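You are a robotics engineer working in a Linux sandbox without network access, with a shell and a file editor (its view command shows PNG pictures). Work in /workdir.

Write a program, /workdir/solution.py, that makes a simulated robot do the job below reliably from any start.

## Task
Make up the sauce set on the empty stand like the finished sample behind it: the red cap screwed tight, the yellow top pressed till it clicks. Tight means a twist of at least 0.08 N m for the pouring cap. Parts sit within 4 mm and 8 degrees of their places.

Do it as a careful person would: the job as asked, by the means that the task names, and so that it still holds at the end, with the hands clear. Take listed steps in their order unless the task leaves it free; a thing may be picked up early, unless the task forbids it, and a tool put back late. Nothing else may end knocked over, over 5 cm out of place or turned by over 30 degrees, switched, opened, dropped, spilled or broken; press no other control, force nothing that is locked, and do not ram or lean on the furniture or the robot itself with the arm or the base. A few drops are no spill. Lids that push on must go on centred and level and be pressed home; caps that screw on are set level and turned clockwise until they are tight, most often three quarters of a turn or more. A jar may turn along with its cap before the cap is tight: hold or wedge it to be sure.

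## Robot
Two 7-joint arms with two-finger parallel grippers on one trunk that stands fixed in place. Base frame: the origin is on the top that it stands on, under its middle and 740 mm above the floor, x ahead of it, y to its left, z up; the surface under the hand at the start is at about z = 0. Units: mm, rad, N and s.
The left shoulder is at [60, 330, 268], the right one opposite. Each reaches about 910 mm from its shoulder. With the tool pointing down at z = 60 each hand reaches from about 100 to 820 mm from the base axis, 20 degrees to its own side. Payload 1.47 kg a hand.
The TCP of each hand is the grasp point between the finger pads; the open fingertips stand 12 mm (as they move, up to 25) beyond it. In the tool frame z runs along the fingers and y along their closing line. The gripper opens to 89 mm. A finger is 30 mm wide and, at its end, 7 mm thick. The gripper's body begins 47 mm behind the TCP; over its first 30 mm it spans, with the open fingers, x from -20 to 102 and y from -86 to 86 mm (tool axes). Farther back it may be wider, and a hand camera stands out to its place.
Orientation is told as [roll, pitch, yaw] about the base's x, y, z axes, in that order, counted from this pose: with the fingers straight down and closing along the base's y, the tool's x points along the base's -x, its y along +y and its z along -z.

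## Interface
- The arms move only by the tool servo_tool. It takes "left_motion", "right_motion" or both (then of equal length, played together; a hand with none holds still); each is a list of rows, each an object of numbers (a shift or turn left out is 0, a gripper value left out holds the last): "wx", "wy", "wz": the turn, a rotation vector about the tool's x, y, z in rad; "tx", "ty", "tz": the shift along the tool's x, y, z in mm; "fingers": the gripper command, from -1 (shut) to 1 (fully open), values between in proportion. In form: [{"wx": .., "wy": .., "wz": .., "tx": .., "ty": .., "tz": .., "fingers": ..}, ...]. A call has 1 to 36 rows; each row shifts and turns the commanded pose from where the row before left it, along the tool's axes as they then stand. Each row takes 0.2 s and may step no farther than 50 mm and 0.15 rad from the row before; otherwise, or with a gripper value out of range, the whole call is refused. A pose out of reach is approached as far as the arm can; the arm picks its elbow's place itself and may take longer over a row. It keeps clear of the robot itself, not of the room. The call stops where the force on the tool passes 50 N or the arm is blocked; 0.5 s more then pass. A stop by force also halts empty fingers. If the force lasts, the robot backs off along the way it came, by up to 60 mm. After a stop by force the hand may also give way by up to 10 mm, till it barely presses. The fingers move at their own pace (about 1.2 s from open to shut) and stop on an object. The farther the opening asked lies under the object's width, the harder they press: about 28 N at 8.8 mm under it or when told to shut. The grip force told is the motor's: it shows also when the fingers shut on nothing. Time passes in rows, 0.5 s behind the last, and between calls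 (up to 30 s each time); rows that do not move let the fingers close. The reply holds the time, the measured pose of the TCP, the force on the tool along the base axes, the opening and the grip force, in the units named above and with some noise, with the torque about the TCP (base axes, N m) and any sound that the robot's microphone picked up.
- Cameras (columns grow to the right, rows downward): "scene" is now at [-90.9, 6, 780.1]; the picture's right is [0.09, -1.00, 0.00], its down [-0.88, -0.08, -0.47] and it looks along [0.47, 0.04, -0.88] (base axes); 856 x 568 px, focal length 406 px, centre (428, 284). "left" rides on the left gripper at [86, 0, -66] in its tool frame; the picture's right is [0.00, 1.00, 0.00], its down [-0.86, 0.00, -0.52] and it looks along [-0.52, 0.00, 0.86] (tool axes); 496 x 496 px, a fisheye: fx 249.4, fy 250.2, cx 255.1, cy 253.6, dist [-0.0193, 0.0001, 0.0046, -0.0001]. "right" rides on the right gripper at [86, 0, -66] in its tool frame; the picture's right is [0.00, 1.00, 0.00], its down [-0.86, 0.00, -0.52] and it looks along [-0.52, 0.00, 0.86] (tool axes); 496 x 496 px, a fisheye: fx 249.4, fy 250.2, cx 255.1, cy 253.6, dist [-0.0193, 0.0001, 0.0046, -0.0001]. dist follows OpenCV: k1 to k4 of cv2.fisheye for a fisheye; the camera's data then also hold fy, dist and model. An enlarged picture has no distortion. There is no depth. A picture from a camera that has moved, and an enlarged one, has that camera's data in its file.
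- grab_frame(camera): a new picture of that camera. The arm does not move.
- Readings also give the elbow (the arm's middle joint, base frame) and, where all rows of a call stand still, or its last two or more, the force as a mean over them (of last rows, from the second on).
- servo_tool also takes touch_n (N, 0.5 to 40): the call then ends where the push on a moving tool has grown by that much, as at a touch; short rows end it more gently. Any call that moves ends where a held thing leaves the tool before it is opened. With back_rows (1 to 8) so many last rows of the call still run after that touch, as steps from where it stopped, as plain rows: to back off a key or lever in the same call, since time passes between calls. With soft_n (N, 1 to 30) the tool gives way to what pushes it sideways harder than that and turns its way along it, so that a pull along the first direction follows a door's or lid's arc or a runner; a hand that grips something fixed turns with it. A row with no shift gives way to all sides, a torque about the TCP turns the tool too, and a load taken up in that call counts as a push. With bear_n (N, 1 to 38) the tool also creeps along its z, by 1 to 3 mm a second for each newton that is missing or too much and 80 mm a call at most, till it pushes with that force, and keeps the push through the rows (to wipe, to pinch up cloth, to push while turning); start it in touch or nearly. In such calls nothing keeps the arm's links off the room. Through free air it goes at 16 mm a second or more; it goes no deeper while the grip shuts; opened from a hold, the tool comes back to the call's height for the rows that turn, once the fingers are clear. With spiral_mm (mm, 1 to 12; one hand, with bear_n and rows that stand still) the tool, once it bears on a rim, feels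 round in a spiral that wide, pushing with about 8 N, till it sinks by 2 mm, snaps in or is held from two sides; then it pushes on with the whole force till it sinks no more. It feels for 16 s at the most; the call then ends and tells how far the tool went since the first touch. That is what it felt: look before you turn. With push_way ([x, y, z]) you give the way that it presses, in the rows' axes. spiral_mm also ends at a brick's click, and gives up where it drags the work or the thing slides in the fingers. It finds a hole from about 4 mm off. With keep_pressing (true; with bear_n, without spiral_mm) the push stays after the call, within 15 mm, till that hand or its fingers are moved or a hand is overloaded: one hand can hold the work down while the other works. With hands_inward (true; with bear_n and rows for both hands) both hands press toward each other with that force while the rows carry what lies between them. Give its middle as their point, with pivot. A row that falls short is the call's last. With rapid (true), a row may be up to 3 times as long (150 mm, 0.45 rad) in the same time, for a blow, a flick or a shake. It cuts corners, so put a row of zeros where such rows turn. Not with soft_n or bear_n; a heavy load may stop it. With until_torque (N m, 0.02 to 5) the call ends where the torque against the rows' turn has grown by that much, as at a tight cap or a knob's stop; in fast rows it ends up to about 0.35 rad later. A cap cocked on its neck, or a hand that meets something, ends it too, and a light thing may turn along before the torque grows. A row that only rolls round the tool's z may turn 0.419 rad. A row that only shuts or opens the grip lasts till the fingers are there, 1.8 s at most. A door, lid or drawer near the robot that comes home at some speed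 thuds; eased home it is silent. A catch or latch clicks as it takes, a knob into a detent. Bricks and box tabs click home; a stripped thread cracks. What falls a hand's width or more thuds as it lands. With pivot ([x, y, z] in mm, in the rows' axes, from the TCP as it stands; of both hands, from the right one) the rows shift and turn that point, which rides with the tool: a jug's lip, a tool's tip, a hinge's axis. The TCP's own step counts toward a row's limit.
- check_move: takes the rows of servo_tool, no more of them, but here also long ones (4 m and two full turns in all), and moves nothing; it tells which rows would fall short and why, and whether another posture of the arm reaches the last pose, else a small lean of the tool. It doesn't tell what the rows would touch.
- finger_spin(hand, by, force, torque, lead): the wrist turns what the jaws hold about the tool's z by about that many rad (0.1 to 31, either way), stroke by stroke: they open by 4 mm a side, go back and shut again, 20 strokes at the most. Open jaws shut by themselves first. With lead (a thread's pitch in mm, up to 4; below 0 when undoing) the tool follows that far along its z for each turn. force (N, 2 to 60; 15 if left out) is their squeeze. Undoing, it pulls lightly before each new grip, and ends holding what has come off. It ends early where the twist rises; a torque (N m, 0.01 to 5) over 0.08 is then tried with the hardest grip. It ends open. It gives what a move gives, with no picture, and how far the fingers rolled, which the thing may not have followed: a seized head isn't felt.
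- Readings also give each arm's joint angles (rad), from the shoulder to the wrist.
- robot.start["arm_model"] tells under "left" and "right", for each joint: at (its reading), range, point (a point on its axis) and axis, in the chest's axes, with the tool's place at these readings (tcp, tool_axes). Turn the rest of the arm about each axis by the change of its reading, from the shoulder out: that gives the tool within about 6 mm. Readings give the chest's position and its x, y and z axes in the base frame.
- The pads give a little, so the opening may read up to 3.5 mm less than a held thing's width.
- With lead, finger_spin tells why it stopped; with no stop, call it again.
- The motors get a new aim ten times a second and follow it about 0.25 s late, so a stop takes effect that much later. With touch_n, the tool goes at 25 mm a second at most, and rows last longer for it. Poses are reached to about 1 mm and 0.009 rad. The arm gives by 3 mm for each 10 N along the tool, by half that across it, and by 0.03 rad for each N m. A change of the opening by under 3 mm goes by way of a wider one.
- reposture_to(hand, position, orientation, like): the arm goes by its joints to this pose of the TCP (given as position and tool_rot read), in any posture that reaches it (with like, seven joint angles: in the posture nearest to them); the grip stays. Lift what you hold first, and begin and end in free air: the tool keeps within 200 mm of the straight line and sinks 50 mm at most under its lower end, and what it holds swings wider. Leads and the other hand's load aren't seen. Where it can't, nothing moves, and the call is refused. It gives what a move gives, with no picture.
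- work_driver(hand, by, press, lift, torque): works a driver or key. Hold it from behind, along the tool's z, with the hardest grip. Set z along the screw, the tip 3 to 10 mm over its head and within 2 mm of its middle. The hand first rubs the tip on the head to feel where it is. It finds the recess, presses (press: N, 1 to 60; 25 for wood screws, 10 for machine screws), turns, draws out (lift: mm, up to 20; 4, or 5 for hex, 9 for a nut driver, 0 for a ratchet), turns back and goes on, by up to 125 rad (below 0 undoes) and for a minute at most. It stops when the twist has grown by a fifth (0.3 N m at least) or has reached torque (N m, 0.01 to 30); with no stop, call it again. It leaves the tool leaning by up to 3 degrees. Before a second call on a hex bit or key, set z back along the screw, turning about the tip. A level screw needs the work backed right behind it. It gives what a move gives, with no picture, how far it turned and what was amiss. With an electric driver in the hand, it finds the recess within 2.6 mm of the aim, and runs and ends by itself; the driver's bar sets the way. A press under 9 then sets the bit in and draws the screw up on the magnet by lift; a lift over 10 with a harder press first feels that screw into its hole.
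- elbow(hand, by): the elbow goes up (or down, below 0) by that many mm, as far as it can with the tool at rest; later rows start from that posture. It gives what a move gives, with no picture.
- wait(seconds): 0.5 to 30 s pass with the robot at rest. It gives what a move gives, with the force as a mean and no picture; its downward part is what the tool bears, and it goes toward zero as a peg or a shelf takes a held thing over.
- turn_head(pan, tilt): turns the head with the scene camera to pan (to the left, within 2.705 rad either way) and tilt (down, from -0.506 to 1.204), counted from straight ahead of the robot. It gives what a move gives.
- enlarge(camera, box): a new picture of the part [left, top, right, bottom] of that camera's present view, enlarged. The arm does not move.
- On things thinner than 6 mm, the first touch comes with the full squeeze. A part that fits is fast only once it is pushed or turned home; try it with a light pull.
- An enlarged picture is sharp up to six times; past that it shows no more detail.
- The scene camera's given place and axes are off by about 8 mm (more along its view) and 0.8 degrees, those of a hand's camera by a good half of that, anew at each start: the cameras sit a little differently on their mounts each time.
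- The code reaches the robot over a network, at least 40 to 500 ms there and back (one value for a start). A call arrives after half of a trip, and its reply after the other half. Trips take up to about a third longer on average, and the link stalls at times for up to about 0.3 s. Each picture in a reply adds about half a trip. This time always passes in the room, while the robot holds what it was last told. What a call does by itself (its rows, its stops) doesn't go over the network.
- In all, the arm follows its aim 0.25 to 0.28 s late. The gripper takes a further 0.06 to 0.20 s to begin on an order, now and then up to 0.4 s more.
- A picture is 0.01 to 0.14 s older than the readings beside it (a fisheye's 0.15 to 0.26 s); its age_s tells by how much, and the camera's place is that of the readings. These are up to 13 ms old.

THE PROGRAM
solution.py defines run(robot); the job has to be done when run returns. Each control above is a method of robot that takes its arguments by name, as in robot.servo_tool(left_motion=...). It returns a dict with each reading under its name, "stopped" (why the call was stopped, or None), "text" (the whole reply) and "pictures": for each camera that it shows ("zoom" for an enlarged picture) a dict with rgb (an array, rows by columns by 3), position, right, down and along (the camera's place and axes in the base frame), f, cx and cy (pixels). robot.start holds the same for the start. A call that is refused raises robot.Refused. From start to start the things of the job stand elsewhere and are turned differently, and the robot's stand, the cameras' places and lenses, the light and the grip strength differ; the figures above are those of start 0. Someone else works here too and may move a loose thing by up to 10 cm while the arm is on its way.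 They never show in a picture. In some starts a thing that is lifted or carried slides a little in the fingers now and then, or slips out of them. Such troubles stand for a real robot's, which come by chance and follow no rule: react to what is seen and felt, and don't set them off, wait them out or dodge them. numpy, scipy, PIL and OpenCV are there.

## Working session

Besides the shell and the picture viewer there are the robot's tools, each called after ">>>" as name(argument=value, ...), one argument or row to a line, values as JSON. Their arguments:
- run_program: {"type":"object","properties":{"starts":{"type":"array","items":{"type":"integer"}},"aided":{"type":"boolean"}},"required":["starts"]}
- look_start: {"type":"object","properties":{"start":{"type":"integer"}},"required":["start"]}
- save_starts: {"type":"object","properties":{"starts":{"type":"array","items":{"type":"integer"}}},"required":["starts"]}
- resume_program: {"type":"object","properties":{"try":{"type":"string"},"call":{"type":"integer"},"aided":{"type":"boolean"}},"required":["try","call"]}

Start 0 reads:
time: 0.0
left_position: [372.6, 274.7, 353.2]
left_tool_rot: [0.0, 0.0, 0.0]
left_contact_force: [0.1, 0.0, -0.3]
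left_torque: [0.04, 0.0, -0.02]
left_opening: 89.0
left_grip_force: 0.0
left_joint angles: [1.41, -0.892, -0.731, 2.135, -0.555, 1.726, -2.34]
left_elbow: [64.4, 539.1, 481.9]
right_position: [383.3, -79.6, 320.4]
right_tool_rot: [0.0, 0.0, 0.0]
right_contact_force: [-0.2, 1.0, 0.1]
right_torque: [0.03, 0.03, 0.01]
right_opening: 89.1
right_grip_force: 0.1
right_joint angles: [0.75, -0.239, -0.08, 2.025, -0.019, 1.354, -2.464]
right_elbow: [49.0, -346.9, 564.4]
chest position: [0.1, -0.0, 267.9]
chest axes: [[1.0, -0.0002, 0.0], [0.0002, 1.0, 0.0], [0.0, 0.0, 1.0]]
head pan, tilt: [0.087, 1.08]
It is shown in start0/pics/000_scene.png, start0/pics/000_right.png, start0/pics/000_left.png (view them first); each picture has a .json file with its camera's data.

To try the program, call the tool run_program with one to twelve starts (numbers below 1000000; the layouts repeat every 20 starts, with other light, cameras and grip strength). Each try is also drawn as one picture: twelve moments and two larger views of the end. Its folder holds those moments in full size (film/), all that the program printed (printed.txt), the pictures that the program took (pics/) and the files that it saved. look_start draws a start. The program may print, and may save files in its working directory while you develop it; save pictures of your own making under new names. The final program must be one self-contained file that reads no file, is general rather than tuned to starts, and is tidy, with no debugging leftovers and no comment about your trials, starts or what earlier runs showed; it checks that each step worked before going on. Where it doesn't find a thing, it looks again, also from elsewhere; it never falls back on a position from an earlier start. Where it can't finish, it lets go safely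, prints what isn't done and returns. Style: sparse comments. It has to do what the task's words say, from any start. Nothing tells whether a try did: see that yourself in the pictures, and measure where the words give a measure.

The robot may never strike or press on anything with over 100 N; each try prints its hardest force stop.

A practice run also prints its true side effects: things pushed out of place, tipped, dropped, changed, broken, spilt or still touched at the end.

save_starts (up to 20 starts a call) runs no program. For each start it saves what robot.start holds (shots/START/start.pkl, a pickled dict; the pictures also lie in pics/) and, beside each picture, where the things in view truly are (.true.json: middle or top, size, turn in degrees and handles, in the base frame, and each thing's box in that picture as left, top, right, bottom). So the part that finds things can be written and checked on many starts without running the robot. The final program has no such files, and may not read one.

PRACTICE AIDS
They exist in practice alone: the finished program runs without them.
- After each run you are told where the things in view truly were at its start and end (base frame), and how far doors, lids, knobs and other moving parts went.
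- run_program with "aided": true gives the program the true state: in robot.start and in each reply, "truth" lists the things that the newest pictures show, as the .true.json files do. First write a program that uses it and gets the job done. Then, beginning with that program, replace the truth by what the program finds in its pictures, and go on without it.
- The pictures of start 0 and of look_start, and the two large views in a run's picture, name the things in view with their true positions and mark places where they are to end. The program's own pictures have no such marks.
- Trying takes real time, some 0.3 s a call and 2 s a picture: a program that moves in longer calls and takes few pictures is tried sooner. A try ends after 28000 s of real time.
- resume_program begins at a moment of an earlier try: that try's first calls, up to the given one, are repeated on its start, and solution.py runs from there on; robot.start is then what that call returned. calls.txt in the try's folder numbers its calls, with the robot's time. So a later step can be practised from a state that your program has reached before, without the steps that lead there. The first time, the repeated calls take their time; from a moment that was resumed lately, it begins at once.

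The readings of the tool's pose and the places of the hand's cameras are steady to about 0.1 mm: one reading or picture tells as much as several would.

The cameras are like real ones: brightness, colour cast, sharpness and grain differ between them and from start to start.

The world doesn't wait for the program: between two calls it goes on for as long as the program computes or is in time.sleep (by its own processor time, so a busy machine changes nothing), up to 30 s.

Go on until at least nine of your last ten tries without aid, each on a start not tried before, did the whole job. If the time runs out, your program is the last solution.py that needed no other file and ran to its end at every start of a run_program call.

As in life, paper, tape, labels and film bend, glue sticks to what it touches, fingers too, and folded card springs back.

```bash
cd /workdir; ls -laR . | head -50; cat start0/pics/*.json; nproc; free -g; python3 -c "import cv2, numpy, scipy; print(cv2.__version__, numpy.__version__, scipy.__version__)"
```

```text
.:
total 16
drwxr-xr-x  4 agent agent 4096 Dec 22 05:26 .
drwxr-xr-x 22 root  root  4096 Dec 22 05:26 ..
drwxr-xr-x  2 agent agent 4096 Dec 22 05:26 pics
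drwxr-xr-x  3 agent agent 4096 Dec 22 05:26 start0

./pics:
total 8
drwxr-xr-x 2 agent agent 4096 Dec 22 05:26 .
drwxr-xr-x 4 agent agent 4096 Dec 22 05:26 ..

./start0:
total 12
drwxr-xr-x 3 agent agent 4096 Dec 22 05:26 .
drwxr-xr-x 4 agent agent 4096 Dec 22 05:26 ..
drwxr-xr-x 2 agent agent 4096 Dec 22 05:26 pics

./start0/pics:
total 1216
drwxr-xr-x 2 agent agent   4096 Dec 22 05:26 .
drwxr-xr-x 3 agent agent   4096 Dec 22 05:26 ..
-rw-r--r-- 1 agent agent    268 Jan  1  1970 000_left.json
-rw-r--r-- 1 agent agent 311802 Jan  1  1970 000_left.png
-rw-r--r-- 1 agent agent    269 Jan  1  1970 000_right.json
-rw-r--r-- 1 agent agent 315158 Jan  1  1970 000_right.png
-rw-r--r-- 1 agent agent    191 Jan  1  1970 000_scene.json
-rw-r--r-- 1 agent agent 590066 Jan  1  1970 000_scene.png
{"position": [286.3, 273.9, 419.7], "right": [0.0013, 1.0, -0.0002], "down": [0.856, -0.001, 0.5169], "along": [0.5169, -0.0007, -0.856], "f": 249.4, "cx": 255.1, "cy": 253.6, "fy": 250.2, "dist": [-0.0193, 0.0001, 0.0046, -0.0001], "model": "fisheye", "age_s": 0.198}{"position": [297.3, -79.7, 387.1], "right": [0.0014, 1.0, -0.0001], "down": [0.856, -0.0012, 0.5169], "along": [0.5169, -0.0008, -0.856], "f": 249.4, "cx": 255.1, "cy": 253.6, "fy": 250.2, "dist": [-0.0193, 0.0001, 0.0046, -0.0001], "model": "fisheye", "age_s": 0.175}{"position": [-90.9, 6.0, 780.1], "right": [0.0862, -0.9963, 0.0], "down": [-0.879, -0.076, -0.4706], "along": [0.4689, 0.0406, -0.8823], "f": 405.7, "cx": 428.0, "cy": 284.0, "age_s": 0.035}2
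               total        used        free      shared  buff/cache   available
Mem:               3           0           3           0           0           3
Swap:              0           0           0
4.12.0 2.3.5 1.16.1
```

View /workdir/start0/pics/000_scene.png

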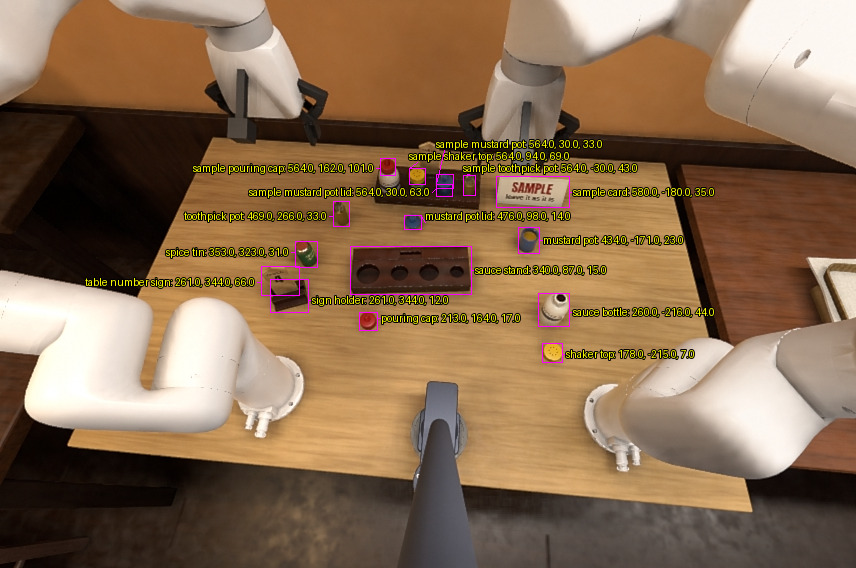

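View /workdir/start0/pics/000_right.png

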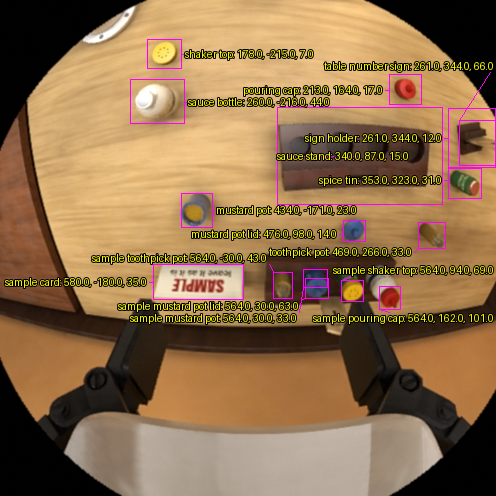

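View /workdir/start0/pics/000_left.png

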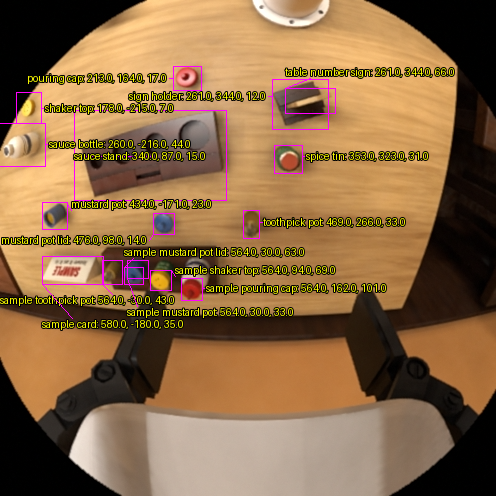

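>>> save_starts(
  starts=[0,1,2,3,4,5,6,7,8,9,10,11,12,13,14,15,16,17,18,19],
)

```text
shots/0: start.pkl, pics/000_scene.true.json, pics/000_right.true.json, pics/000_left.true.json
shots/1: start.pkl, pics/000_scene.true.json, pics/000_right.true.json, pics/000_left.true.json
shots/2: start.pkl, pics/000_scene.true.json, pics/000_right.true.json, pics/000_left.true.json
shots/3: start.pkl, pics/000_scene.true.json, pics/000_right.true.json, pics/000_left.true.json
shots/4: start.pkl, pics/000_scene.true.json, pics/000_right.true.json, pics/000_left.true.json
shots/5: start.pkl, pics/000_scene.true.json, pics/000_right.true.json, pics/000_left.true.json
shots/6: start.pkl, pics/000_scene.true.json, pics/000_right.true.json, pics/000_left.true.json
shots/7: start.pkl, pics/000_scene.true.json, pics/000_right.true.json, pics/000_left.true.json
shots/8: start.pkl, pics/000_scene.true.json, pics/000_right.true.json, pics/000_left.true.json
shots/9: start.pkl, pics/000_scene.true.json, pics/000_right.true.json, pics/000_left.true.json
shots/10: start.pkl, pics/000_scene.true.json, pics/000_right.true.json, pics/000_left.true.json
shots/11: start.pkl, pics/000_scene.true.json, pics/000_right.true.json, pics/000_left.true.json
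shots/12: start.pkl, pics/000_scene.true.json, pics/000_right.true.json, pics/000_left.true.json
shots/13: start.pkl, pics/000_scene.true.json, pics/000_right.true.json, pics/000_left.true.json
shots/14: start.pkl, pics/000_scene.true.json, pics/000_right.true.json, pics/000_left.true.json
shots/15: start.pkl, pics/000_scene.true.json, pics/000_right.true.json, pics/000_left.true.json
shots/16: start.pkl, pics/000_scene.true.json, pics/000_right.true.json, pics/000_left.true.json
shots/17: start.pkl, pics/000_scene.true.json, pics/000_right.true.json, pics/000_left.true.json
shots/18: start.pkl, pics/000_scene.true.json, pics/000_right.true.json, pics/000_left.true.json
shots/19: start.pkl, pics/000_scene.true.json, pics/000_right.true.json, pics/000_left.true.json
```

>>> look_start(
  start=1,
)

```text
time: 0.0
left_position: [376.1, 269.6, 296.2]
left_tool_rot: [0.0, 0.0, 0.0]
left_contact_force: [-0.3, -0.1, -0.2]
left_torque: [0.0, 0.02, 0.0]
left_opening: 88.8
left_grip_force: 0.2
left_joint angles: [1.367, -0.904, -0.794, 2.297, -0.595, 1.574, -2.337]
left_elbow: [53.7, 539.5, 477.2]
right_position: [450.9, -103.9, 266.5]
right_tool_rot: [0.0, 0.0, 0.0]
right_contact_force: [0.6, -0.2, 0.0]
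right_torque: [0.01, -0.04, 0.01]
right_opening: 88.8
right_grip_force: 0.1
right_joint angles: [0.527, -0.082, -0.002, 2.021, 0.0, 1.203, -2.616]
right_elbow: [82.1, -317.4, 565.7]
chest position: [0.0, 0.1, 268.1]
chest axes: [[1.0, 0.0, 0.0], [0.0, 1.0, 0.0], [0.0, 0.0, 1.0]]
head pan, tilt: [0.017, 1.072]
pictures: runs/002_start1/pics/000_scene.png, runs/002_start1/pics/000_right.png, runs/002_start1/pics/000_left.png
```

```bash
cd /workdir; ls shots/0 shots/0/pics; cat shots/0/pics/000_scene.true.json; echo; python3 -c "
import pickle
d=pickle.load(open('shots/0/start.pkl','rb'))
for k,v in d.items():
    if k=='pictures':
        for c,p in v.items(): print(c,{a:(b.shape if a=='rgb' else b) for a,b in p.items()})
    else: print(k,':',v)
"
```

```text
shots/0:
pics
start.pkl

shots/0/pics:
000_left.json
000_left.png
000_left.true.json
000_right.json
000_right.png
000_right.true.json
000_scene.json
000_scene.png
000_scene.true.json
{"time_s": 0.0, "things": [{"name": "sauce stand", "centre": [340.0, 87.0, 15.0], "size": [256.0, 100.0, 30.0], "yaw": -84.0, "tilt": 0, "foot_top_z": [0.0, 30.0], "box": [350, 246, 471, 294]}, {"name": "sauce bottle", "centre": [260.0, -216.0, 44.0], "size": [48.0, 48.0, 87.0], "yaw": 34.0, "tilt": 0, "foot_top_z": [0.0, 87.0], "box": [538, 293, 569, 326]}, {"name": "spice tin", "centre": [353.0, 323.0, 31.0], "size": [36.0, 36.0, 61.0], "yaw": 80.0, "tilt": 0, "foot_top_z": [0.0, 61.0], "box": [295, 241, 317, 267]}, {"name": "mustard pot", "centre": [434.0, -171.0, 23.0], "size": [40.0, 40.0, 46.0], "yaw": -32.0, "tilt": 0, "foot_top_z": [0.0, 46.0], "box": [518, 227, 539, 253]}, {"name": "toothpick pot", "centre": [469.0, 266.0, 33.0], "size": [28.0, 28.0, 65.0], "yaw": -18.0, "tilt": 0, "foot_top_z": [0.0, 65.0], "box": [333, 201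, 349, 226]}, {"name": "table number sign", "centre": [261.0, 344.0, 66.0], "size": [46.0, 6.0, 116.0], "yaw": -68.0, "tilt": 0, "foot_top_z": [8.0, 124.0], "box": [261, 266, 299, 295]}, {"name": "mustard pot lid", "centre": [476.0, 98.0, 14.0], "size": [41.0, 41.0, 27.0], "yaw": -76.0, "tilt": 0, "foot_top_z": [0.0, 27.0], "box": [404, 215, 421, 229]}, {"name": "pouring cap", "centre": [213.0, 164.0, 17.0], "size": [34.0, 34.0, 34.0], "yaw": -40.0, "tilt": 0, "foot_top_z": [0.0, 34.0], "box": [359, 312, 377, 330]}, {"name": "shaker top", "centre": [178.0, -215.0, 7.0], "size": [37.0, 37.0, 14.0], "yaw": 169.0, "tilt": 0, "foot_top_z": [0.0, 14.0], "box": [542, 343, 562, 362]}, {"name": "sample mustard pot lid", "centre": [564.0, 30.0, 63.0], "size": [41.0, 41.0, 27.0], "yaw": -90.0, "tilt": 0, "foot_top_z": [49.0, 76.0], "box": [436, 174, 453, 188]}, {"name": "sample toothpick pot", "centre": [564.0, -30.0, 43.0], "size": [28.0, 28.0, 65.0], "yaw": -90.0, "tilt": 0, "foot_top_z": [10.0, 75.0], "box": [463, 175, 475, 195]}, {"name": "sample pouring cap", "centre": [564.0, 162.0, 101.0], "size": [34.0, 34.0, 34.0], "yaw": -90.0, "tilt": 0, "foot_top_z": [84.0, 118.0], "box": [380, 158, 395, 175]}, {"name": "sample shaker top", "centre": [564.0, 94.0, 69.0], "size": [37.0, 37.0, 14.0], "yaw": 0.0, "tilt": 0, "foot_top_z": [62.0, 76.0], "box": [409, 168, 425, 184]}, {"name": "sample mustard pot", "centre": [564.0, 30.0, 33.0], "size": [40.0, 40.0, 46.0], "yaw": -90.0, "tilt": 0, "foot_top_z": [10.0, 56.0], "box": [436, 184, 452, 196]}, {"name": "sign holder", "centre": [261.0, 344.0, 12.0], "size": [70.0, 60.0, 24.0], "yaw": -68.0, "tilt": 0, "foot_top_z": [0.0, 24.0], "box": [270, 279, 308, 312]}, {"name": "sample card", "centre": [580.0, -180.0, 35.0], "size": [160.0, 50.0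, 70.0], "yaw": -90.0, "tilt": 0, "foot_top_z": [0.0, 70.0], "box": [496, 176, 569, 207]}]}
stopped : None
text : time: 0.0
left_position: [372.6, 274.7, 353.2]
left_tool_rot: [0.0, 0.0, 0.0]
left_contact_force: [0.1, 0.0, -0.3]
left_torque: [0.04, 0.0, -0.02]
left_opening: 89.0
left_grip_force: 0.0
left_joint angles: [1.41, -0.892, -0.731, 2.135, -0.555, 1.726, -2.34]
left_elbow: [64.4, 539.1, 481.9]
right_position: [383.3, -79.6, 320.4]
right_tool_rot: [0.0, 0.0, 0.0]
right_contact_force: [-0.2, 1.0, 0.1]
right_torque: [0.03, 0.03, 0.01]
right_opening: 89.1
right_grip_force: 0.1
right_joint angles: [0.75, -0.239, -0.08, 2.025, -0.019, 1.354, -2.464]
right_elbow: [49.0, -346.9, 564.4]
chest position: [0.1, -0.0, 267.9]
chest axes: [[1.0, -0.0002, 0.0], [0.0002, 1.0, 0.0], [0.0, 0.0, 1.0]]
head pan, tilt: [0.087, 1.08]
time : 0.0
left_position : [372.6, 274.7, 353.2]
left_tool_rot : [0.0, 0.0, 0.0]
left_contact_force : [0.1, 0.0, -0.3]
left_torque : [0.04, 0.0, -0.02]
left_opening : 89.0
left_grip_force : 0.0
left_joint angles : [1.41, -0.892, -0.731, 2.135, -0.555, 1.726, -2.34]
left_elbow : [64.4, 539.1, 481.9]
right_position : [383.3, -79.6, 320.4]
right_tool_rot : [0.0, 0.0, 0.0]
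right_contact_force : [-0.2, 1.0, 0.1]
right_torque : [0.03, 0.03, 0.01]
right_opening : 89.1
right_grip_force : 0.1
right_joint angles : [0.75, -0.239, -0.08, 2.025, -0.019, 1.354, -2.464]
right_elbow : [49.0, -346.9, 564.4]
chest position : [0.1, -0.0, 267.9]
chest axes : [[1.0, -0.0002, 0.0], [0.0002, 1.0, 0.0], [0.0, 0.0, 1.0]]
head pan, tilt : [0.087, 1.08]
scene {'position': array([-90.9,   6. , 780.1]), 'right': array([ 0.0862, -0.9963,  0.    ]), 'down': array([-0.879 , -0.076 , -0.4706]), 'along': array([ 0.4689,  0.0406, -0.8823]), 'f': 405.7, 'cx': 428.0, 'cy': 284.0, 'age_s': 0.035, 'rgb': (568, 856, 3)}
right {'position': array([297.3, -79.7, 387.1]), 'right': array([ 1.4e-03,  1.0e+00, -1.0e-04]), 'down': array([ 0.856 , -0.0012,  0.5169]), 'along': array([ 5.169e-01, -8.000e-04, -8.560e-01]), 'f': 249.4, 'cx': 255.1, 'cy': 253.6, 'fy': 250.2, 'dist': array([-0.0193,  0.0001,  0.0046, -0.0001]), 'model': 'fisheye', 'age_s': 0.175, 'rgb': (496, 496, 3)}
left {'position': array([286.3, 273.9, 419.7]), 'right': array([ 1.3e-03,  1.0e+00, -2.0e-04]), 'down': array([ 0.856 , -0.001 ,  0.5169]), 'along': array([ 5.169e-01, -7.000e-04, -8.560e-01]), 'f': 249.4, 'cx': 255.1, 'cy': 253.6, 'fy': 250.2, 'dist': array([-0.0193,  0.0001,  0.0046, -0.0001]), 'model': 'fisheye', 'age_s': 0.198, 'rgb': (496, 496, 3)}
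arm_model : {'left': {'at': [1.41005, -0.89204, -0.73199, 2.13436, -0.55432, 1.72543, -2.34031], 'range': [[-3.05433, 3.05433], [-2.02458, 2.05949], [-3.05433, 3.05433], [-0.05236, 3.15905], [-3.05433, 3.05433], [-1.65806, 3.10669], [-3.05433, 3.05433]], 'point': [[60.0, 330.0, 0.0], [60.0, 330.0, 0.0], [23.5, 555.1, 184.0], [62.1, 536.5, 214.4], [319.7, 329.2, 332.3], [319.7, 329.2, 332.3], [372.6, 274.6, 235.3]], 'axis': [[0.0, 0.0, -1.0], [0.9871, 0.1601, 0.0], [0.1246, -0.7683, -0.6278], [0.6671, 0.5332, -0.5202], [-0.6875, 0.7097, -0.1541], [0.7183, 0.6958, -0.0001], [0.0, 0.0001, 1.0]], 'slides': [False, False, False, False, False, False, False], 'tcp': [372.6, 274.5, 85.5], 'tool_axes': [[-1.0, 0.0001, 0.0], [0.0001, 1.0, -0.0001], [0.0, -0.0001, -1.0]]}, 'right': {'at': [0.74997, -0.23911, -0.08011, 2.02528, -0.01937, 1.35472, -2.46528], 'range': [[-3.05433, 3.05433], [-2.02458, 2.05949], [-3.05433, 3.05433], [-0.05236, 3.15905], [-3.05433, 3.05433], [-1.65806, 3.10669], [-3.05433, 3.05433]], 'point': [[60.0, -330.0, 0.0], [60.0, -330.0, 0.0], [9.2, -377.3, 284.7], [49.3, -345.7, 297.1], [324.1, -127.1, 299.3], [324.1, -127.1, 299.3], [383.4, -79.6, 202.3]], 'axis': [[0.0, 0.0, 1.0], [-0.6816, 0.7318, 0.0], [-0.1733, -0.1614, 0.9716], [-0.6225, 0.7824, 0.019], [0.7618, 0.6113, -0.2144], [-0.6258, 0.78, 0.0], [0.0, 0.0001, -1.0]], 'slides': [False, False, False, False, False, False, False], 'tcp': [383.4, -79.5, 52.6], 'tool_axes': [[-1.0, 0.0002, 0.0], [0.0002, 1.0, 0.0001], [0.0, 0.0001, -1.0]]}}
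```

View /workdir/runs/002_start1/pics/000_scene.png

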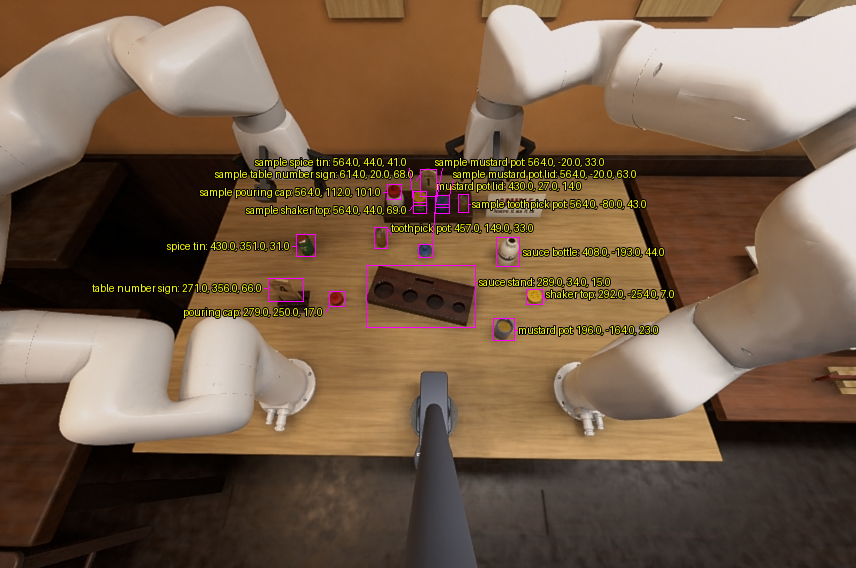

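```bash
cd /workdir; python3 -c "
import json,pickle
for s in range(20):
    T={}
    for c in ['scene','left','right']:
        for t in json.load(open(f'shots/{s}/pics/000_{c}.true.json'))['things']: T[t['name']]=t
    d=pickle.load(open(f'shots/{s}/start.pkl','rb'))
    print('---',s,d['left_position'],d['right_position'],d['head pan, tilt'],d['pictures']['scene']['position'],d['pictures']['scene']['f'],d['chest position'])
    for n in sorted(T):
        t=T[n]
        if s<3 or not n.startswith('sample') or n in('sample card','sample pouring cap','sample table number sign'): print('   ',n,t['centre'],t['size'],t['yaw'],t['tilt'],t['foot_top_z'],{k:v for k,v in t.items() if k not in('name','centre','size','yaw','tilt','foot_top_z','box')})
" > layouts.txt; head -150 layouts.txt
```

```text
--- 0 [372.6, 274.7, 353.2] [383.3, -79.6, 320.4] [0.087, 1.08] [-90.9   6.  780.1] 405.7 [0.1, -0.0, 267.9]
    mustard pot [434.0, -171.0, 23.0] [40.0, 40.0, 46.0] -32.0 0 [0.0, 46.0] {}
    mustard pot lid [476.0, 98.0, 14.0] [41.0, 41.0, 27.0] -76.0 0 [0.0, 27.0] {}
    pouring cap [213.0, 164.0, 17.0] [34.0, 34.0, 34.0] -40.0 0 [0.0, 34.0] {}
    sample card [580.0, -180.0, 35.0] [160.0, 50.0, 70.0] -90.0 0 [0.0, 70.0] {}
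    sample mustard pot [564.0, 30.0, 33.0] [40.0, 40.0, 46.0] -90.0 0 [10.0, 56.0] {}
    sample mustard pot lid [564.0, 30.0, 63.0] [41.0, 41.0, 27.0] -90.0 0 [49.0, 76.0] {}
    sample pouring cap [564.0, 162.0, 101.0] [34.0, 34.0, 34.0] -90.0 0 [84.0, 118.0] {}
    sample shaker top [564.0, 94.0, 69.0] [37.0, 37.0, 14.0] 0.0 0 [62.0, 76.0] {}
    sample toothpick pot [564.0, -30.0, 43.0] [28.0, 28.0, 65.0] -90.0 0 [10.0, 75.0] {}
    sauce bottle [260.0, -216.0, 44.0] [48.0, 48.0, 87.0] 34.0 0 [0.0, 87.0] {}
    sauce stand [340.0, 87.0, 15.0] [256.0, 100.0, 30.0] -84.0 0 [0.0, 30.0] {}
    shaker top [178.0, -215.0, 7.0] [37.0, 37.0, 14.0] 169.0 0 [0.0, 14.0] {}
    sign holder [261.0, 344.0, 12.0] [70.0, 60.0, 24.0] -68.0 0 [0.0, 24.0] {}
    spice tin [353.0, 323.0, 31.0] [36.0, 36.0, 61.0] 80.0 0 [0.0, 61.0] {}
    table number sign [261.0, 344.0, 66.0] [46.0, 6.0, 116.0] -68.0 0 [8.0, 124.0] {}
    toothpick pot [469.0, 266.0, 33.0] [28.0, 28.0, 65.0] -18.0 0 [0.0, 65.0] {}
--- 1 [376.1, 269.6, 296.2] [450.9, -103.9, 266.5] [0.017, 1.072] [-90.    1.2 780.8] 333.5 [0.0, 0.1, 268.1]
    mustard pot [196.0, -164.0, 23.0] [40.0, 40.0, 46.0] 95.0 0 [0.0, 46.0] {}
    mustard pot lid [430.0, 27.0, 14.0] [41.0, 41.0, 27.0] -66.0 0 [0.0, 27.0] {}
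    pouring cap [279.0, 250.0, 17.0] [34.0, 34.0, 34.0] -61.0 0 [0.0, 34.0] {}
    sample mustard pot [564.0, -20.0, 33.0] [40.0, 40.0, 46.0] -90.0 0 [10.0, 56.0] {}
    sample mustard pot lid [564.0, -20.0, 63.0] [41.0, 41.0, 27.0] -90.0 0 [49.0, 76.0] {}
    sample pouring cap [564.0, 112.0, 101.0] [34.0, 34.0, 34.0] -90.0 0 [84.0, 118.0] {}
    sample shaker top [564.0, 44.0, 69.0] [37.0, 37.0, 14.0] 0.0 0 [62.0, 76.0] {}
    sample spice tin [564.0, 44.0, 41.0] [36.0, 36.0, 61.0] 0.0 0 [10.0, 71.0] {}
    sample table number sign [614.0, 20.0, 68.0] [46.0, 6.0, 116.0] -90.0 0 [10.0, 126.0] {}
    sample toothpick pot [564.0, -80.0, 43.0] [28.0, 28.0, 65.0] -90.0 0 [10.0, 75.0] {}
    sauce bottle [408.0, -193.0, 44.0] [48.0, 48.0, 87.0] -84.0 0 [0.0, 87.0] {}
    sauce stand [289.0, 34.0, 15.0] [256.0, 100.0, 30.0] -104.0 0 [0.0, 30.0] {}
    shaker top [292.0, -254.0, 7.0] [37.0, 37.0, 14.0] 59.0 0 [0.0, 14.0] {}
    spice tin [430.0, 351.0, 31.0] [36.0, 36.0, 61.0] 158.0 0 [0.0, 61.0] {}
    table number sign [271.0, 356.0, 66.0] [46.0, 6.0, 116.0] -87.0 0 [8.0, 124.0] {}
    toothpick pot [457.0, 149.0, 33.0] [28.0, 28.0, 65.0] -32.0 0 [0.0, 65.0] {}
--- 2 [460.1, 50.7, 246.3] [354.5, -297.6, 330.0] [-0.143, 1.107] [-93.4  -9.6 778.3] 341.7 [0.0, 0.0, 268.0]
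    mustard pot [151.0, -128.0, 23.0] [40.0, 40.0, 46.0] 119.0 0 [0.0, 46.0] {}
    mustard pot lid [329.0, -247.0, 14.0] [41.0, 41.0, 27.0] -160.0 0 [0.0, 27.0] {}
    pouring cap [192.0, 195.0, 17.0] [34.0, 34.0, 34.0] -161.0 0 [0.0, 34.0] {}
    sample mustard pot [564.0, -70.0, 33.0] [40.0, 40.0, 46.0] -90.0 0 [10.0, 56.0] {}
    sample mustard pot lid [564.0, -70.0, 63.0] [41.0, 41.0, 27.0] -90.0 0 [49.0, 76.0] {}
    sample pouring cap [564.0, 62.0, 101.0] [34.0, 34.0, 34.0] -90.0 0 [84.0, 118.0] {}
    sample sauce bottle [564.0, 62.0, 54.0] [48.0, 48.0, 87.0] -90.0 0 [10.0, 97.0] {}
    sample shaker top [564.0, -6.0, 69.0] [37.0, 37.0, 14.0] 0.0 0 [62.0, 76.0] {}
    sample spice tin [564.0, -6.0, 41.0] [36.0, 36.0, 61.0] 0.0 0 [10.0, 71.0] {}
    sample table number sign [614.0, -30.0, 68.0] [46.0, 6.0, 116.0] -90.0 0 [10.0, 126.0] {}
    sauce bottle [202.0, -413.0, 44.0] [48.0, 48.0, 87.0] 149.0 0 [0.0, 87.0] {}
    sauce stand [295.0, -21.0, 15.0] [256.0, 100.0, 30.0] -93.0 0 [0.0, 30.0] {}
    shaker top [201.0, -257.0, 7.0] [37.0, 37.0, 14.0] -92.0 0 [0.0, 14.0] {}
    spice tin [422.0, 93.0, 31.0] [36.0, 36.0, 61.0] -5.0 0 [0.0, 61.0] {}
    table number sign [293.0, 282.0, 66.0] [46.0, 6.0, 116.0] -93.0 0 [8.0, 124.0] {}
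    toothpick pot [400.0, 14.0, 33.0] [28.0, 28.0, 65.0] -11.0 0 [0.0, 65.0] {}
--- 3 [442.0, 137.3, 289.5] [429.7, -172.2, 284.0] [-0.161, 1.122] [-94.8 -10.6 777.2] 332.4 [0.1, -0.1, 268.1]
    mustard pot [456.0, -111.0, 23.0] [40.0, 40.0, 46.0] -95.0 0 [0.0, 46.0] {}
    mustard pot lid [441.0, 189.0, 14.0] [41.0, 41.0, 27.0] -161.0 0 [0.0, 27.0] {}
    pouring cap [312.0, 127.0, 17.0] [34.0, 34.0, 34.0] -136.0 0 [0.0, 34.0] {}
    sample pouring cap [564.0, 62.0, 101.0] [34.0, 34.0, 34.0] -90.0 0 [84.0, 118.0] {}
    sauce bottle [168.0, -244.0, 44.0] [48.0, 48.0, 87.0] 84.0 0 [0.0, 87.0] {}
    sauce stand [301.0, -46.0, 15.0] [256.0, 100.0, 30.0] -90.0 0 [0.0, 30.0] {}
    shaker top [420.0, -229.0, 7.0] [37.0, 37.0, 14.0] -53.0 0 [0.0, 14.0] {}
    spice tin [132.0, 66.0, 31.0] [36.0, 36.0, 61.0] 23.0 0 [0.0, 61.0] {}
    table number sign [271.0, 279.0, 66.0] [46.0, 6.0, 116.0] -93.0 0 [8.0, 124.0] {}
    toothpick pot [385.0, 19.0, 33.0] [28.0, 28.0, 65.0] -168.0 0 [0.0, 65.0] {}
--- 4 [437.3, 151.4, 269.8] [375.8, -269.1, 334.7] [0.106, 1.122] [-94.3   7.  777.3] 372.7 [-0.0, 0.1, 268.1]
    mustard pot [217.0, -257.0, 23.0] [40.0, 40.0, 46.0] 91.0 0 [0.0, 46.0] {}
    mustard pot lid [132.0, 30.0, 14.0] [41.0, 41.0, 27.0] 101.0 0 [0.0, 27.0] {}
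    pouring cap [376.0, 74.0, 17.0] [34.0, 34.0, 34.0] -84.0 0 [0.0, 34.0] {}
    sample pouring cap [564.0, 62.0, 101.0] [34.0, 34.0, 34.0] -90.0 0 [84.0, 118.0] {}
    sample table number sign [614.0, -30.0, 68.0] [46.0, 6.0, 116.0] -90.0 0 [10.0, 126.0] {}
    sauce bottle [399.0, -140.0, 44.0] [48.0, 48.0, 87.0] -52.0 0 [0.0, 87.0] {}
    sauce stand [279.0, -58.0, 15.0] [256.0, 100.0, 30.0] -87.0 0 [0.0, 30.0] {}
    shaker top [311.0, -311.0, 7.0] [37.0, 37.0, 14.0] 68.0 0 [0.0, 14.0] {}
    spice tin [396.0, -20.0, 31.0] [36.0, 36.0, 61.0] 126.0 0 [0.0, 61.0] {}
    table number sign [228.0, 290.0, 66.0] [46.0, 6.0, 116.0] -118.0 0 [8.0, 124.0] {}
    toothpick pot [396.0, 130.0, 33.0] [28.0, 28.0, 65.0] 129.0 0 [0.0, 65.0] {}
--- 5 [427.1, 178.7, 306.6] [377.9, -102.6, 344.3] [-0.059, 1.157] [-96.8  -3.8 775.1] 412.9 [0.0, -0.1, 267.8]
    mustard pot [343.0, -283.0, 23.0] [40.0, 40.0, 46.0] 106.0 0 [0.0, 46.0] {}
    mustard pot lid [296.0, 86.0, 14.0] [41.0, 41.0, 27.0] 59.0 0 [0.0, 27.0] {}
    pouring cap [90.0, 25.0, 17.0] [34.0, 34.0, 34.0] -52.0 0 [0.0, 34.0] {}
    sample pouring cap [514.0, 62.0, 101.0] [34.0, 34.0, 34.0] -90.0 0 [84.0, 118.0] {}
    sauce bottle [72.0, -208.0, 44.0] [48.0, 48.0, 87.0] 79.0 0 [0.0, 87.0] {}
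    sauce stand [300.0, -70.0, 15.0] [256.0, 100.0, 30.0] 171.0 0 [0.0, 30.0] {}
    shaker top [321.0, -202.0, 7.0] [37.0, 37.0, 14.0] -157.0 0 [0.0, 14.0] {}
    sign holder [290.0, 209.0, 12.0] [70.0, 60.0, 24.0] -77.0 0 [0.0, 24.0] {}
    spice tin [206.0, 297.0, 31.0] [36.0, 36.0, 61.0] -126.0 0 [0.0, 61.0] {}
    table number sign [290.0, 209.0, 66.0] [46.0, 6.0, 116.0] -77.0 0 [8.0, 124.0] {}
    toothpick pot [394.0, 61.0, 33.0] [28.0, 28.0, 65.0] -68.0 0 [0.0, 65.0] {}
--- 6 [365.3, 141.6, 321.2] [412.9, -209.2, 260.2] [0.063, 1.126] [-94.4   4.2 777. ] 410.3 [-0.1, 0.0, 267.7]
    mustard pot [113.0, -212.0, 23.0] [40.0, 40.0, 46.0] 65.0 0 [0.0, 46.0] {}
    mustard pot lid [136.0, -131.0, 14.0] [41.0, 41.0, 27.0] 98.0 0 [0.0, 27.0] {}
    pouring cap [307.0, 209.0, 17.0] [34.0, 34.0, 34.0] -84.0 0 [0.0, 34.0] {}
    sample card [580.0, -280.0, 35.0] [160.0, 50.0, 70.0] -90.0 0 [0.0, 70.0] {}
    sample pouring cap [564.0, 62.0, 101.0] [34.0, 34.0, 34.0] -90.0 0 [84.0, 118.0] {}
    sauce bottle [442.0, -112.0, 44.0] [48.0, 48.0, 87.0] 137.0 0 [0.0, 87.0] {}
    sauce stand [283.0, -21.0, 15.0] [256.0, 100.0, 30.0] -93.0 0 [0.0, 30.0] {}
    shaker top [399.0, -404.0, 7.0] [37.0, 37.0, 14.0] -158.0 0 [0.0, 14.0] {}
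    sign holder [394.0, 194.0, 12.0] [70.0, 60.0, 24.0] -114.0 0 [0.0, 24.0] {}
    spice tin [187.0, 342.0, 31.0] [36.0, 36.0, 61.0] -136.0 0 [0.0, 61.0] {}
    table number sign [394.0, 194.0, 66.0] [46.0, 6.0, 116.0] -114.0 0 [8.0, 124.0] {}
    toothpick pot [434.0, 27.0, 33.0] [28.0, 28.0, 65.0] 49.0 0 [0.0, 65.0] {}
--- 7 [381.8, 261.7, 305.3] [442.0, -137.1, 270.0] [-0.11, 1.145] [-96.2  -7.  775.8] 381.8 [-0.1, -0.1, 268.0]
    mustard pot [420.0, -73.0, 23.0] [40.0, 40.0, 46.0] 55.0 0 [0.0, 46.0] {}
    mustard pot lid [366.0, 184.0, 14.0] [41.0, 41.0, 27.0] 26.0 0 [0.0, 27.0] {}
    pouring cap [203.0, 107.0, 17.0] [34.0, 34.0, 34.0] -71.0 0 [0.0, 34.0] {}
    sample pouring cap [564.0, 62.0, 101.0] [34.0, 34.0, 34.0] -90.0 0 [84.0, 118.0] {}
    sample table number sign [614.0, -30.0, 68.0] [46.0, 6.0, 116.0] -90.0 0 [10.0, 126.0] {}
    sauce bottle [74.0, -111.0, 44.0] [48.0, 48.0, 87.0] 108.0 0 [0.0, 87.0] {}
    sauce stand [311.0, -2.0, 15.0] [256.0, 100.0, 30.0] -90.0 0 [0.0, 30.0] {}
    shaker top [274.0, -271.0, 7.0] [37.0, 37.0, 14.0] 80.0 0 [0.0, 14.0] {}
    spice tin [344.0, 287.0, 31.0] [36.0, 36.0, 61.0] 108.0 0 [0.0, 61.0] {}
    table number sign [247.0, 233.0, 66.0] [46.0, 6.0, 116.0] -86.0 0 [8.0, 124.0] {}
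    toothpick pot [473.0, 187.0, 33.0] [28.0, 28.0, 65.0] -64.0 0 [0.0, 65.0] {}
--- 8 [420.6, 357.3, 290.2] [455.0, -84.3, 268.0] [0.3, 1.073] [-93.2  20.6 780.6] 366.6 [0.1, -0.0, 268.1]
    mustard pot [153.0, 146.0, 23.0] [40.0, 40.0, 46.0] -97.0 0 [0.0, 46.0] {}
    mustard pot lid [287.0, 304.0, 14.0] [41.0, 41.0, 27.0] 101.0 0 [0.0, 27.0] {}
    pouring cap [205.0, 233.0, 17.0] [34.0, 34.0, 34.0] 142.0 0 [0.0, 34.0] {}
    sample card [530.0, -180.0, 35.0] [160.0, 50.0, 70.0] -90.0 0 [0.0, 70.0] {}
    sample pouring cap [514.0, 162.0, 101.0] [34.0, 34.0, 34.0] -90.0 0 [84.0, 118.0] {}
    sample table number sign [564.0, 70.0, 68.0] [46.0, 6.0, 116.0] -90.0 0 [10.0, 126.0] {}
    sauce bottle [366.0, -95.0, 44.0] [48.0, 48.0, 87.0] -98.0 0 [0.0, 87.0] {}
    sauce stand [262.0, 43.0, 15.0] [256.0, 100.0, 30.0] -86.0 0 [0.0, 30.0] {}
    shaker top [191.0, -143.0, 7.0] [37.0, 37.0, 14.0] -121.0 0 [0.0, 14.0] {}
    spice tin [467.0, 249.0, 31.0] [36.0, 36.0, 61.0] 18.0 0 [0.0, 61.0] {}
    table number sign [157.0, 405.0, 66.0] [46.0, 6.0, 116.0] -53.0 0 [8.0, 124.0] {}
    toothpick pot [409.0, 28.0, 33.0] [28.0, 28.0, 65.0] 176.0 0 [0.0, 65.0] {}
--- 9 [426.0, 180.6, 262.5] [466.6, -174.4, 268.4] [-0.113, 1.051] [-88.7  -8.  782.3] 379.0 [-0.0, 0.1, 268.0]
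    mustard pot [432.0, 59.0, 23.0] [40.0, 40.0, 46.0] -8.0 0 [0.0, 46.0] {}
    mustard pot lid [430.0, 168.0, 14.0] [41.0, 41.0, 27.0] 71.0 0 [0.0, 27.0] {}
    pouring cap [232.0, 168.0, 17.0] [34.0, 34.0, 34.0] -118.0 0 [0.0, 34.0] {}
    sample pouring cap [564.0, 62.0, 101.0] [34.0, 34.0, 34.0] -90.0 0 [84.0, 118.0] {}
    sauce bottle [472.0, -46.0, 44.0] [48.0, 48.0, 87.0] 2.0 0 [0.0, 87.0] {}
    sauce stand [298.0, -18.0, 15.0] [256.0, 100.0, 30.0] -85.0 0 [0.0, 30.0] {}
    shaker top [424.0, -137.0, 7.0] [37.0, 37.0, 14.0] -157.0 0 [0.0, 14.0] {}
    sign holder [384.0, 262.0, 12.0] [70.0, 60.0, 24.0] -92.0 0 [0.0, 24.0] {}
    spice tin [263.0, 338.0, 31.0] [36.0, 36.0, 61.0] -165.0 0 [0.0, 61.0] {}
    table number sign [384.0, 262.0, 66.0] [46.0, 6.0, 116.0] -92.0 0 [8.0, 124.0] {}
    toothpick pot [185.0, -400.0, 33.0] [28.0, 28.0, 65.0] -111.0 0 [0.0, 65.0] {}
--- 10 [348.3, 178.9, 345.6] [425.0, -183.4, 294.3] [0.099, 1.073] [-90.4   6.9 780.7] 359.2 [0.0, 0.1, 267.9]
    mustard pot [107.0, -211.0, 23.0] [40.0, 40.0, 46.0] 79.0 0 [0.0, 46.0] {}
    mustard pot lid [175.0, 140.0, 14.0] [41.0, 41.0, 27.0] 143.0 0 [0.0, 27.0] {}
    pouring cap [204.0, 209.0, 17.0] [34.0, 34.0, 34.0] -71.0 0 [0.0, 34.0] {}
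    sample card [580.0, -230.0, 35.0] [160.0, 50.0, 70.0] -90.0 0 [0.0, 70.0] {}
    sample pouring cap [564.0, 112.0, 101.0] [34.0, 34.0, 34.0] -90.0 0 [84.0, 118.0] {}
    sample table number sign [614.0, 20.0, 68.0] [46.0, 6.0, 116.0] -90.0 0 [10.0, 126.0] {}
    sauce bottle [168.0, 56.0, 44.0] [48.0, 48.0, 87.0] 162.0 0 [0.0, 87.0] {}
    sauce stand [318.0, 39.0, 15.0] [256.0, 100.0, 30.0] -101.0 0 [0.0, 30.0] {}
    shaker top [382.0, -272.0, 7.0] [37.0, 37.0, 14.0] -11.0 0 [0.0, 14.0] {}
    spice tin [407.0, 222.0, 31.0] [36.0, 36.0, 61.0] 74.0 0 [0.0, 61.0] {}
    table number sign [317.0, 308.0, 66.0] [46.0, 6.0, 116.0] -124.0 0 [8.0, 124.0] {}
    toothpick pot [379.0, -210.0, 33.0] [28.0, 28.0, 65.0] -79.0 0 [0.0, 65.0] {}
--- 11 [441.0, 140.6, 257.9] [432.9, -163.8, 246.3] [0.094, 1.134] [-95.2   6.2 776.6] 416.4 [0.1, 0.1, 268.1]
```

```bash
cd /workdir; mkdir -p dev; python3 -c "
import pickle,cv2,numpy as np
for g in range(2):
    ims=[]
    for s in range(g*10,g*10+10):
        d=pickle.load(open(f'shots/{s}/start.pkl','rb'))
        im=d['pictures']['scene']['rgb'][90:420,170:690,::-1].copy()
        cv2.putText(im,str(s),(5,25),0,0.9,(0,255,0),2)
        ims.append(im)
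    ims+= [np.zeros_like(ims[0])]*2
    cv2.imwrite(f'dev/all{g}.png',np.vstack([np.hstack(ims[i*3:i*3+3]) for i in range(4)]))
"
```

```text
(no output)
```

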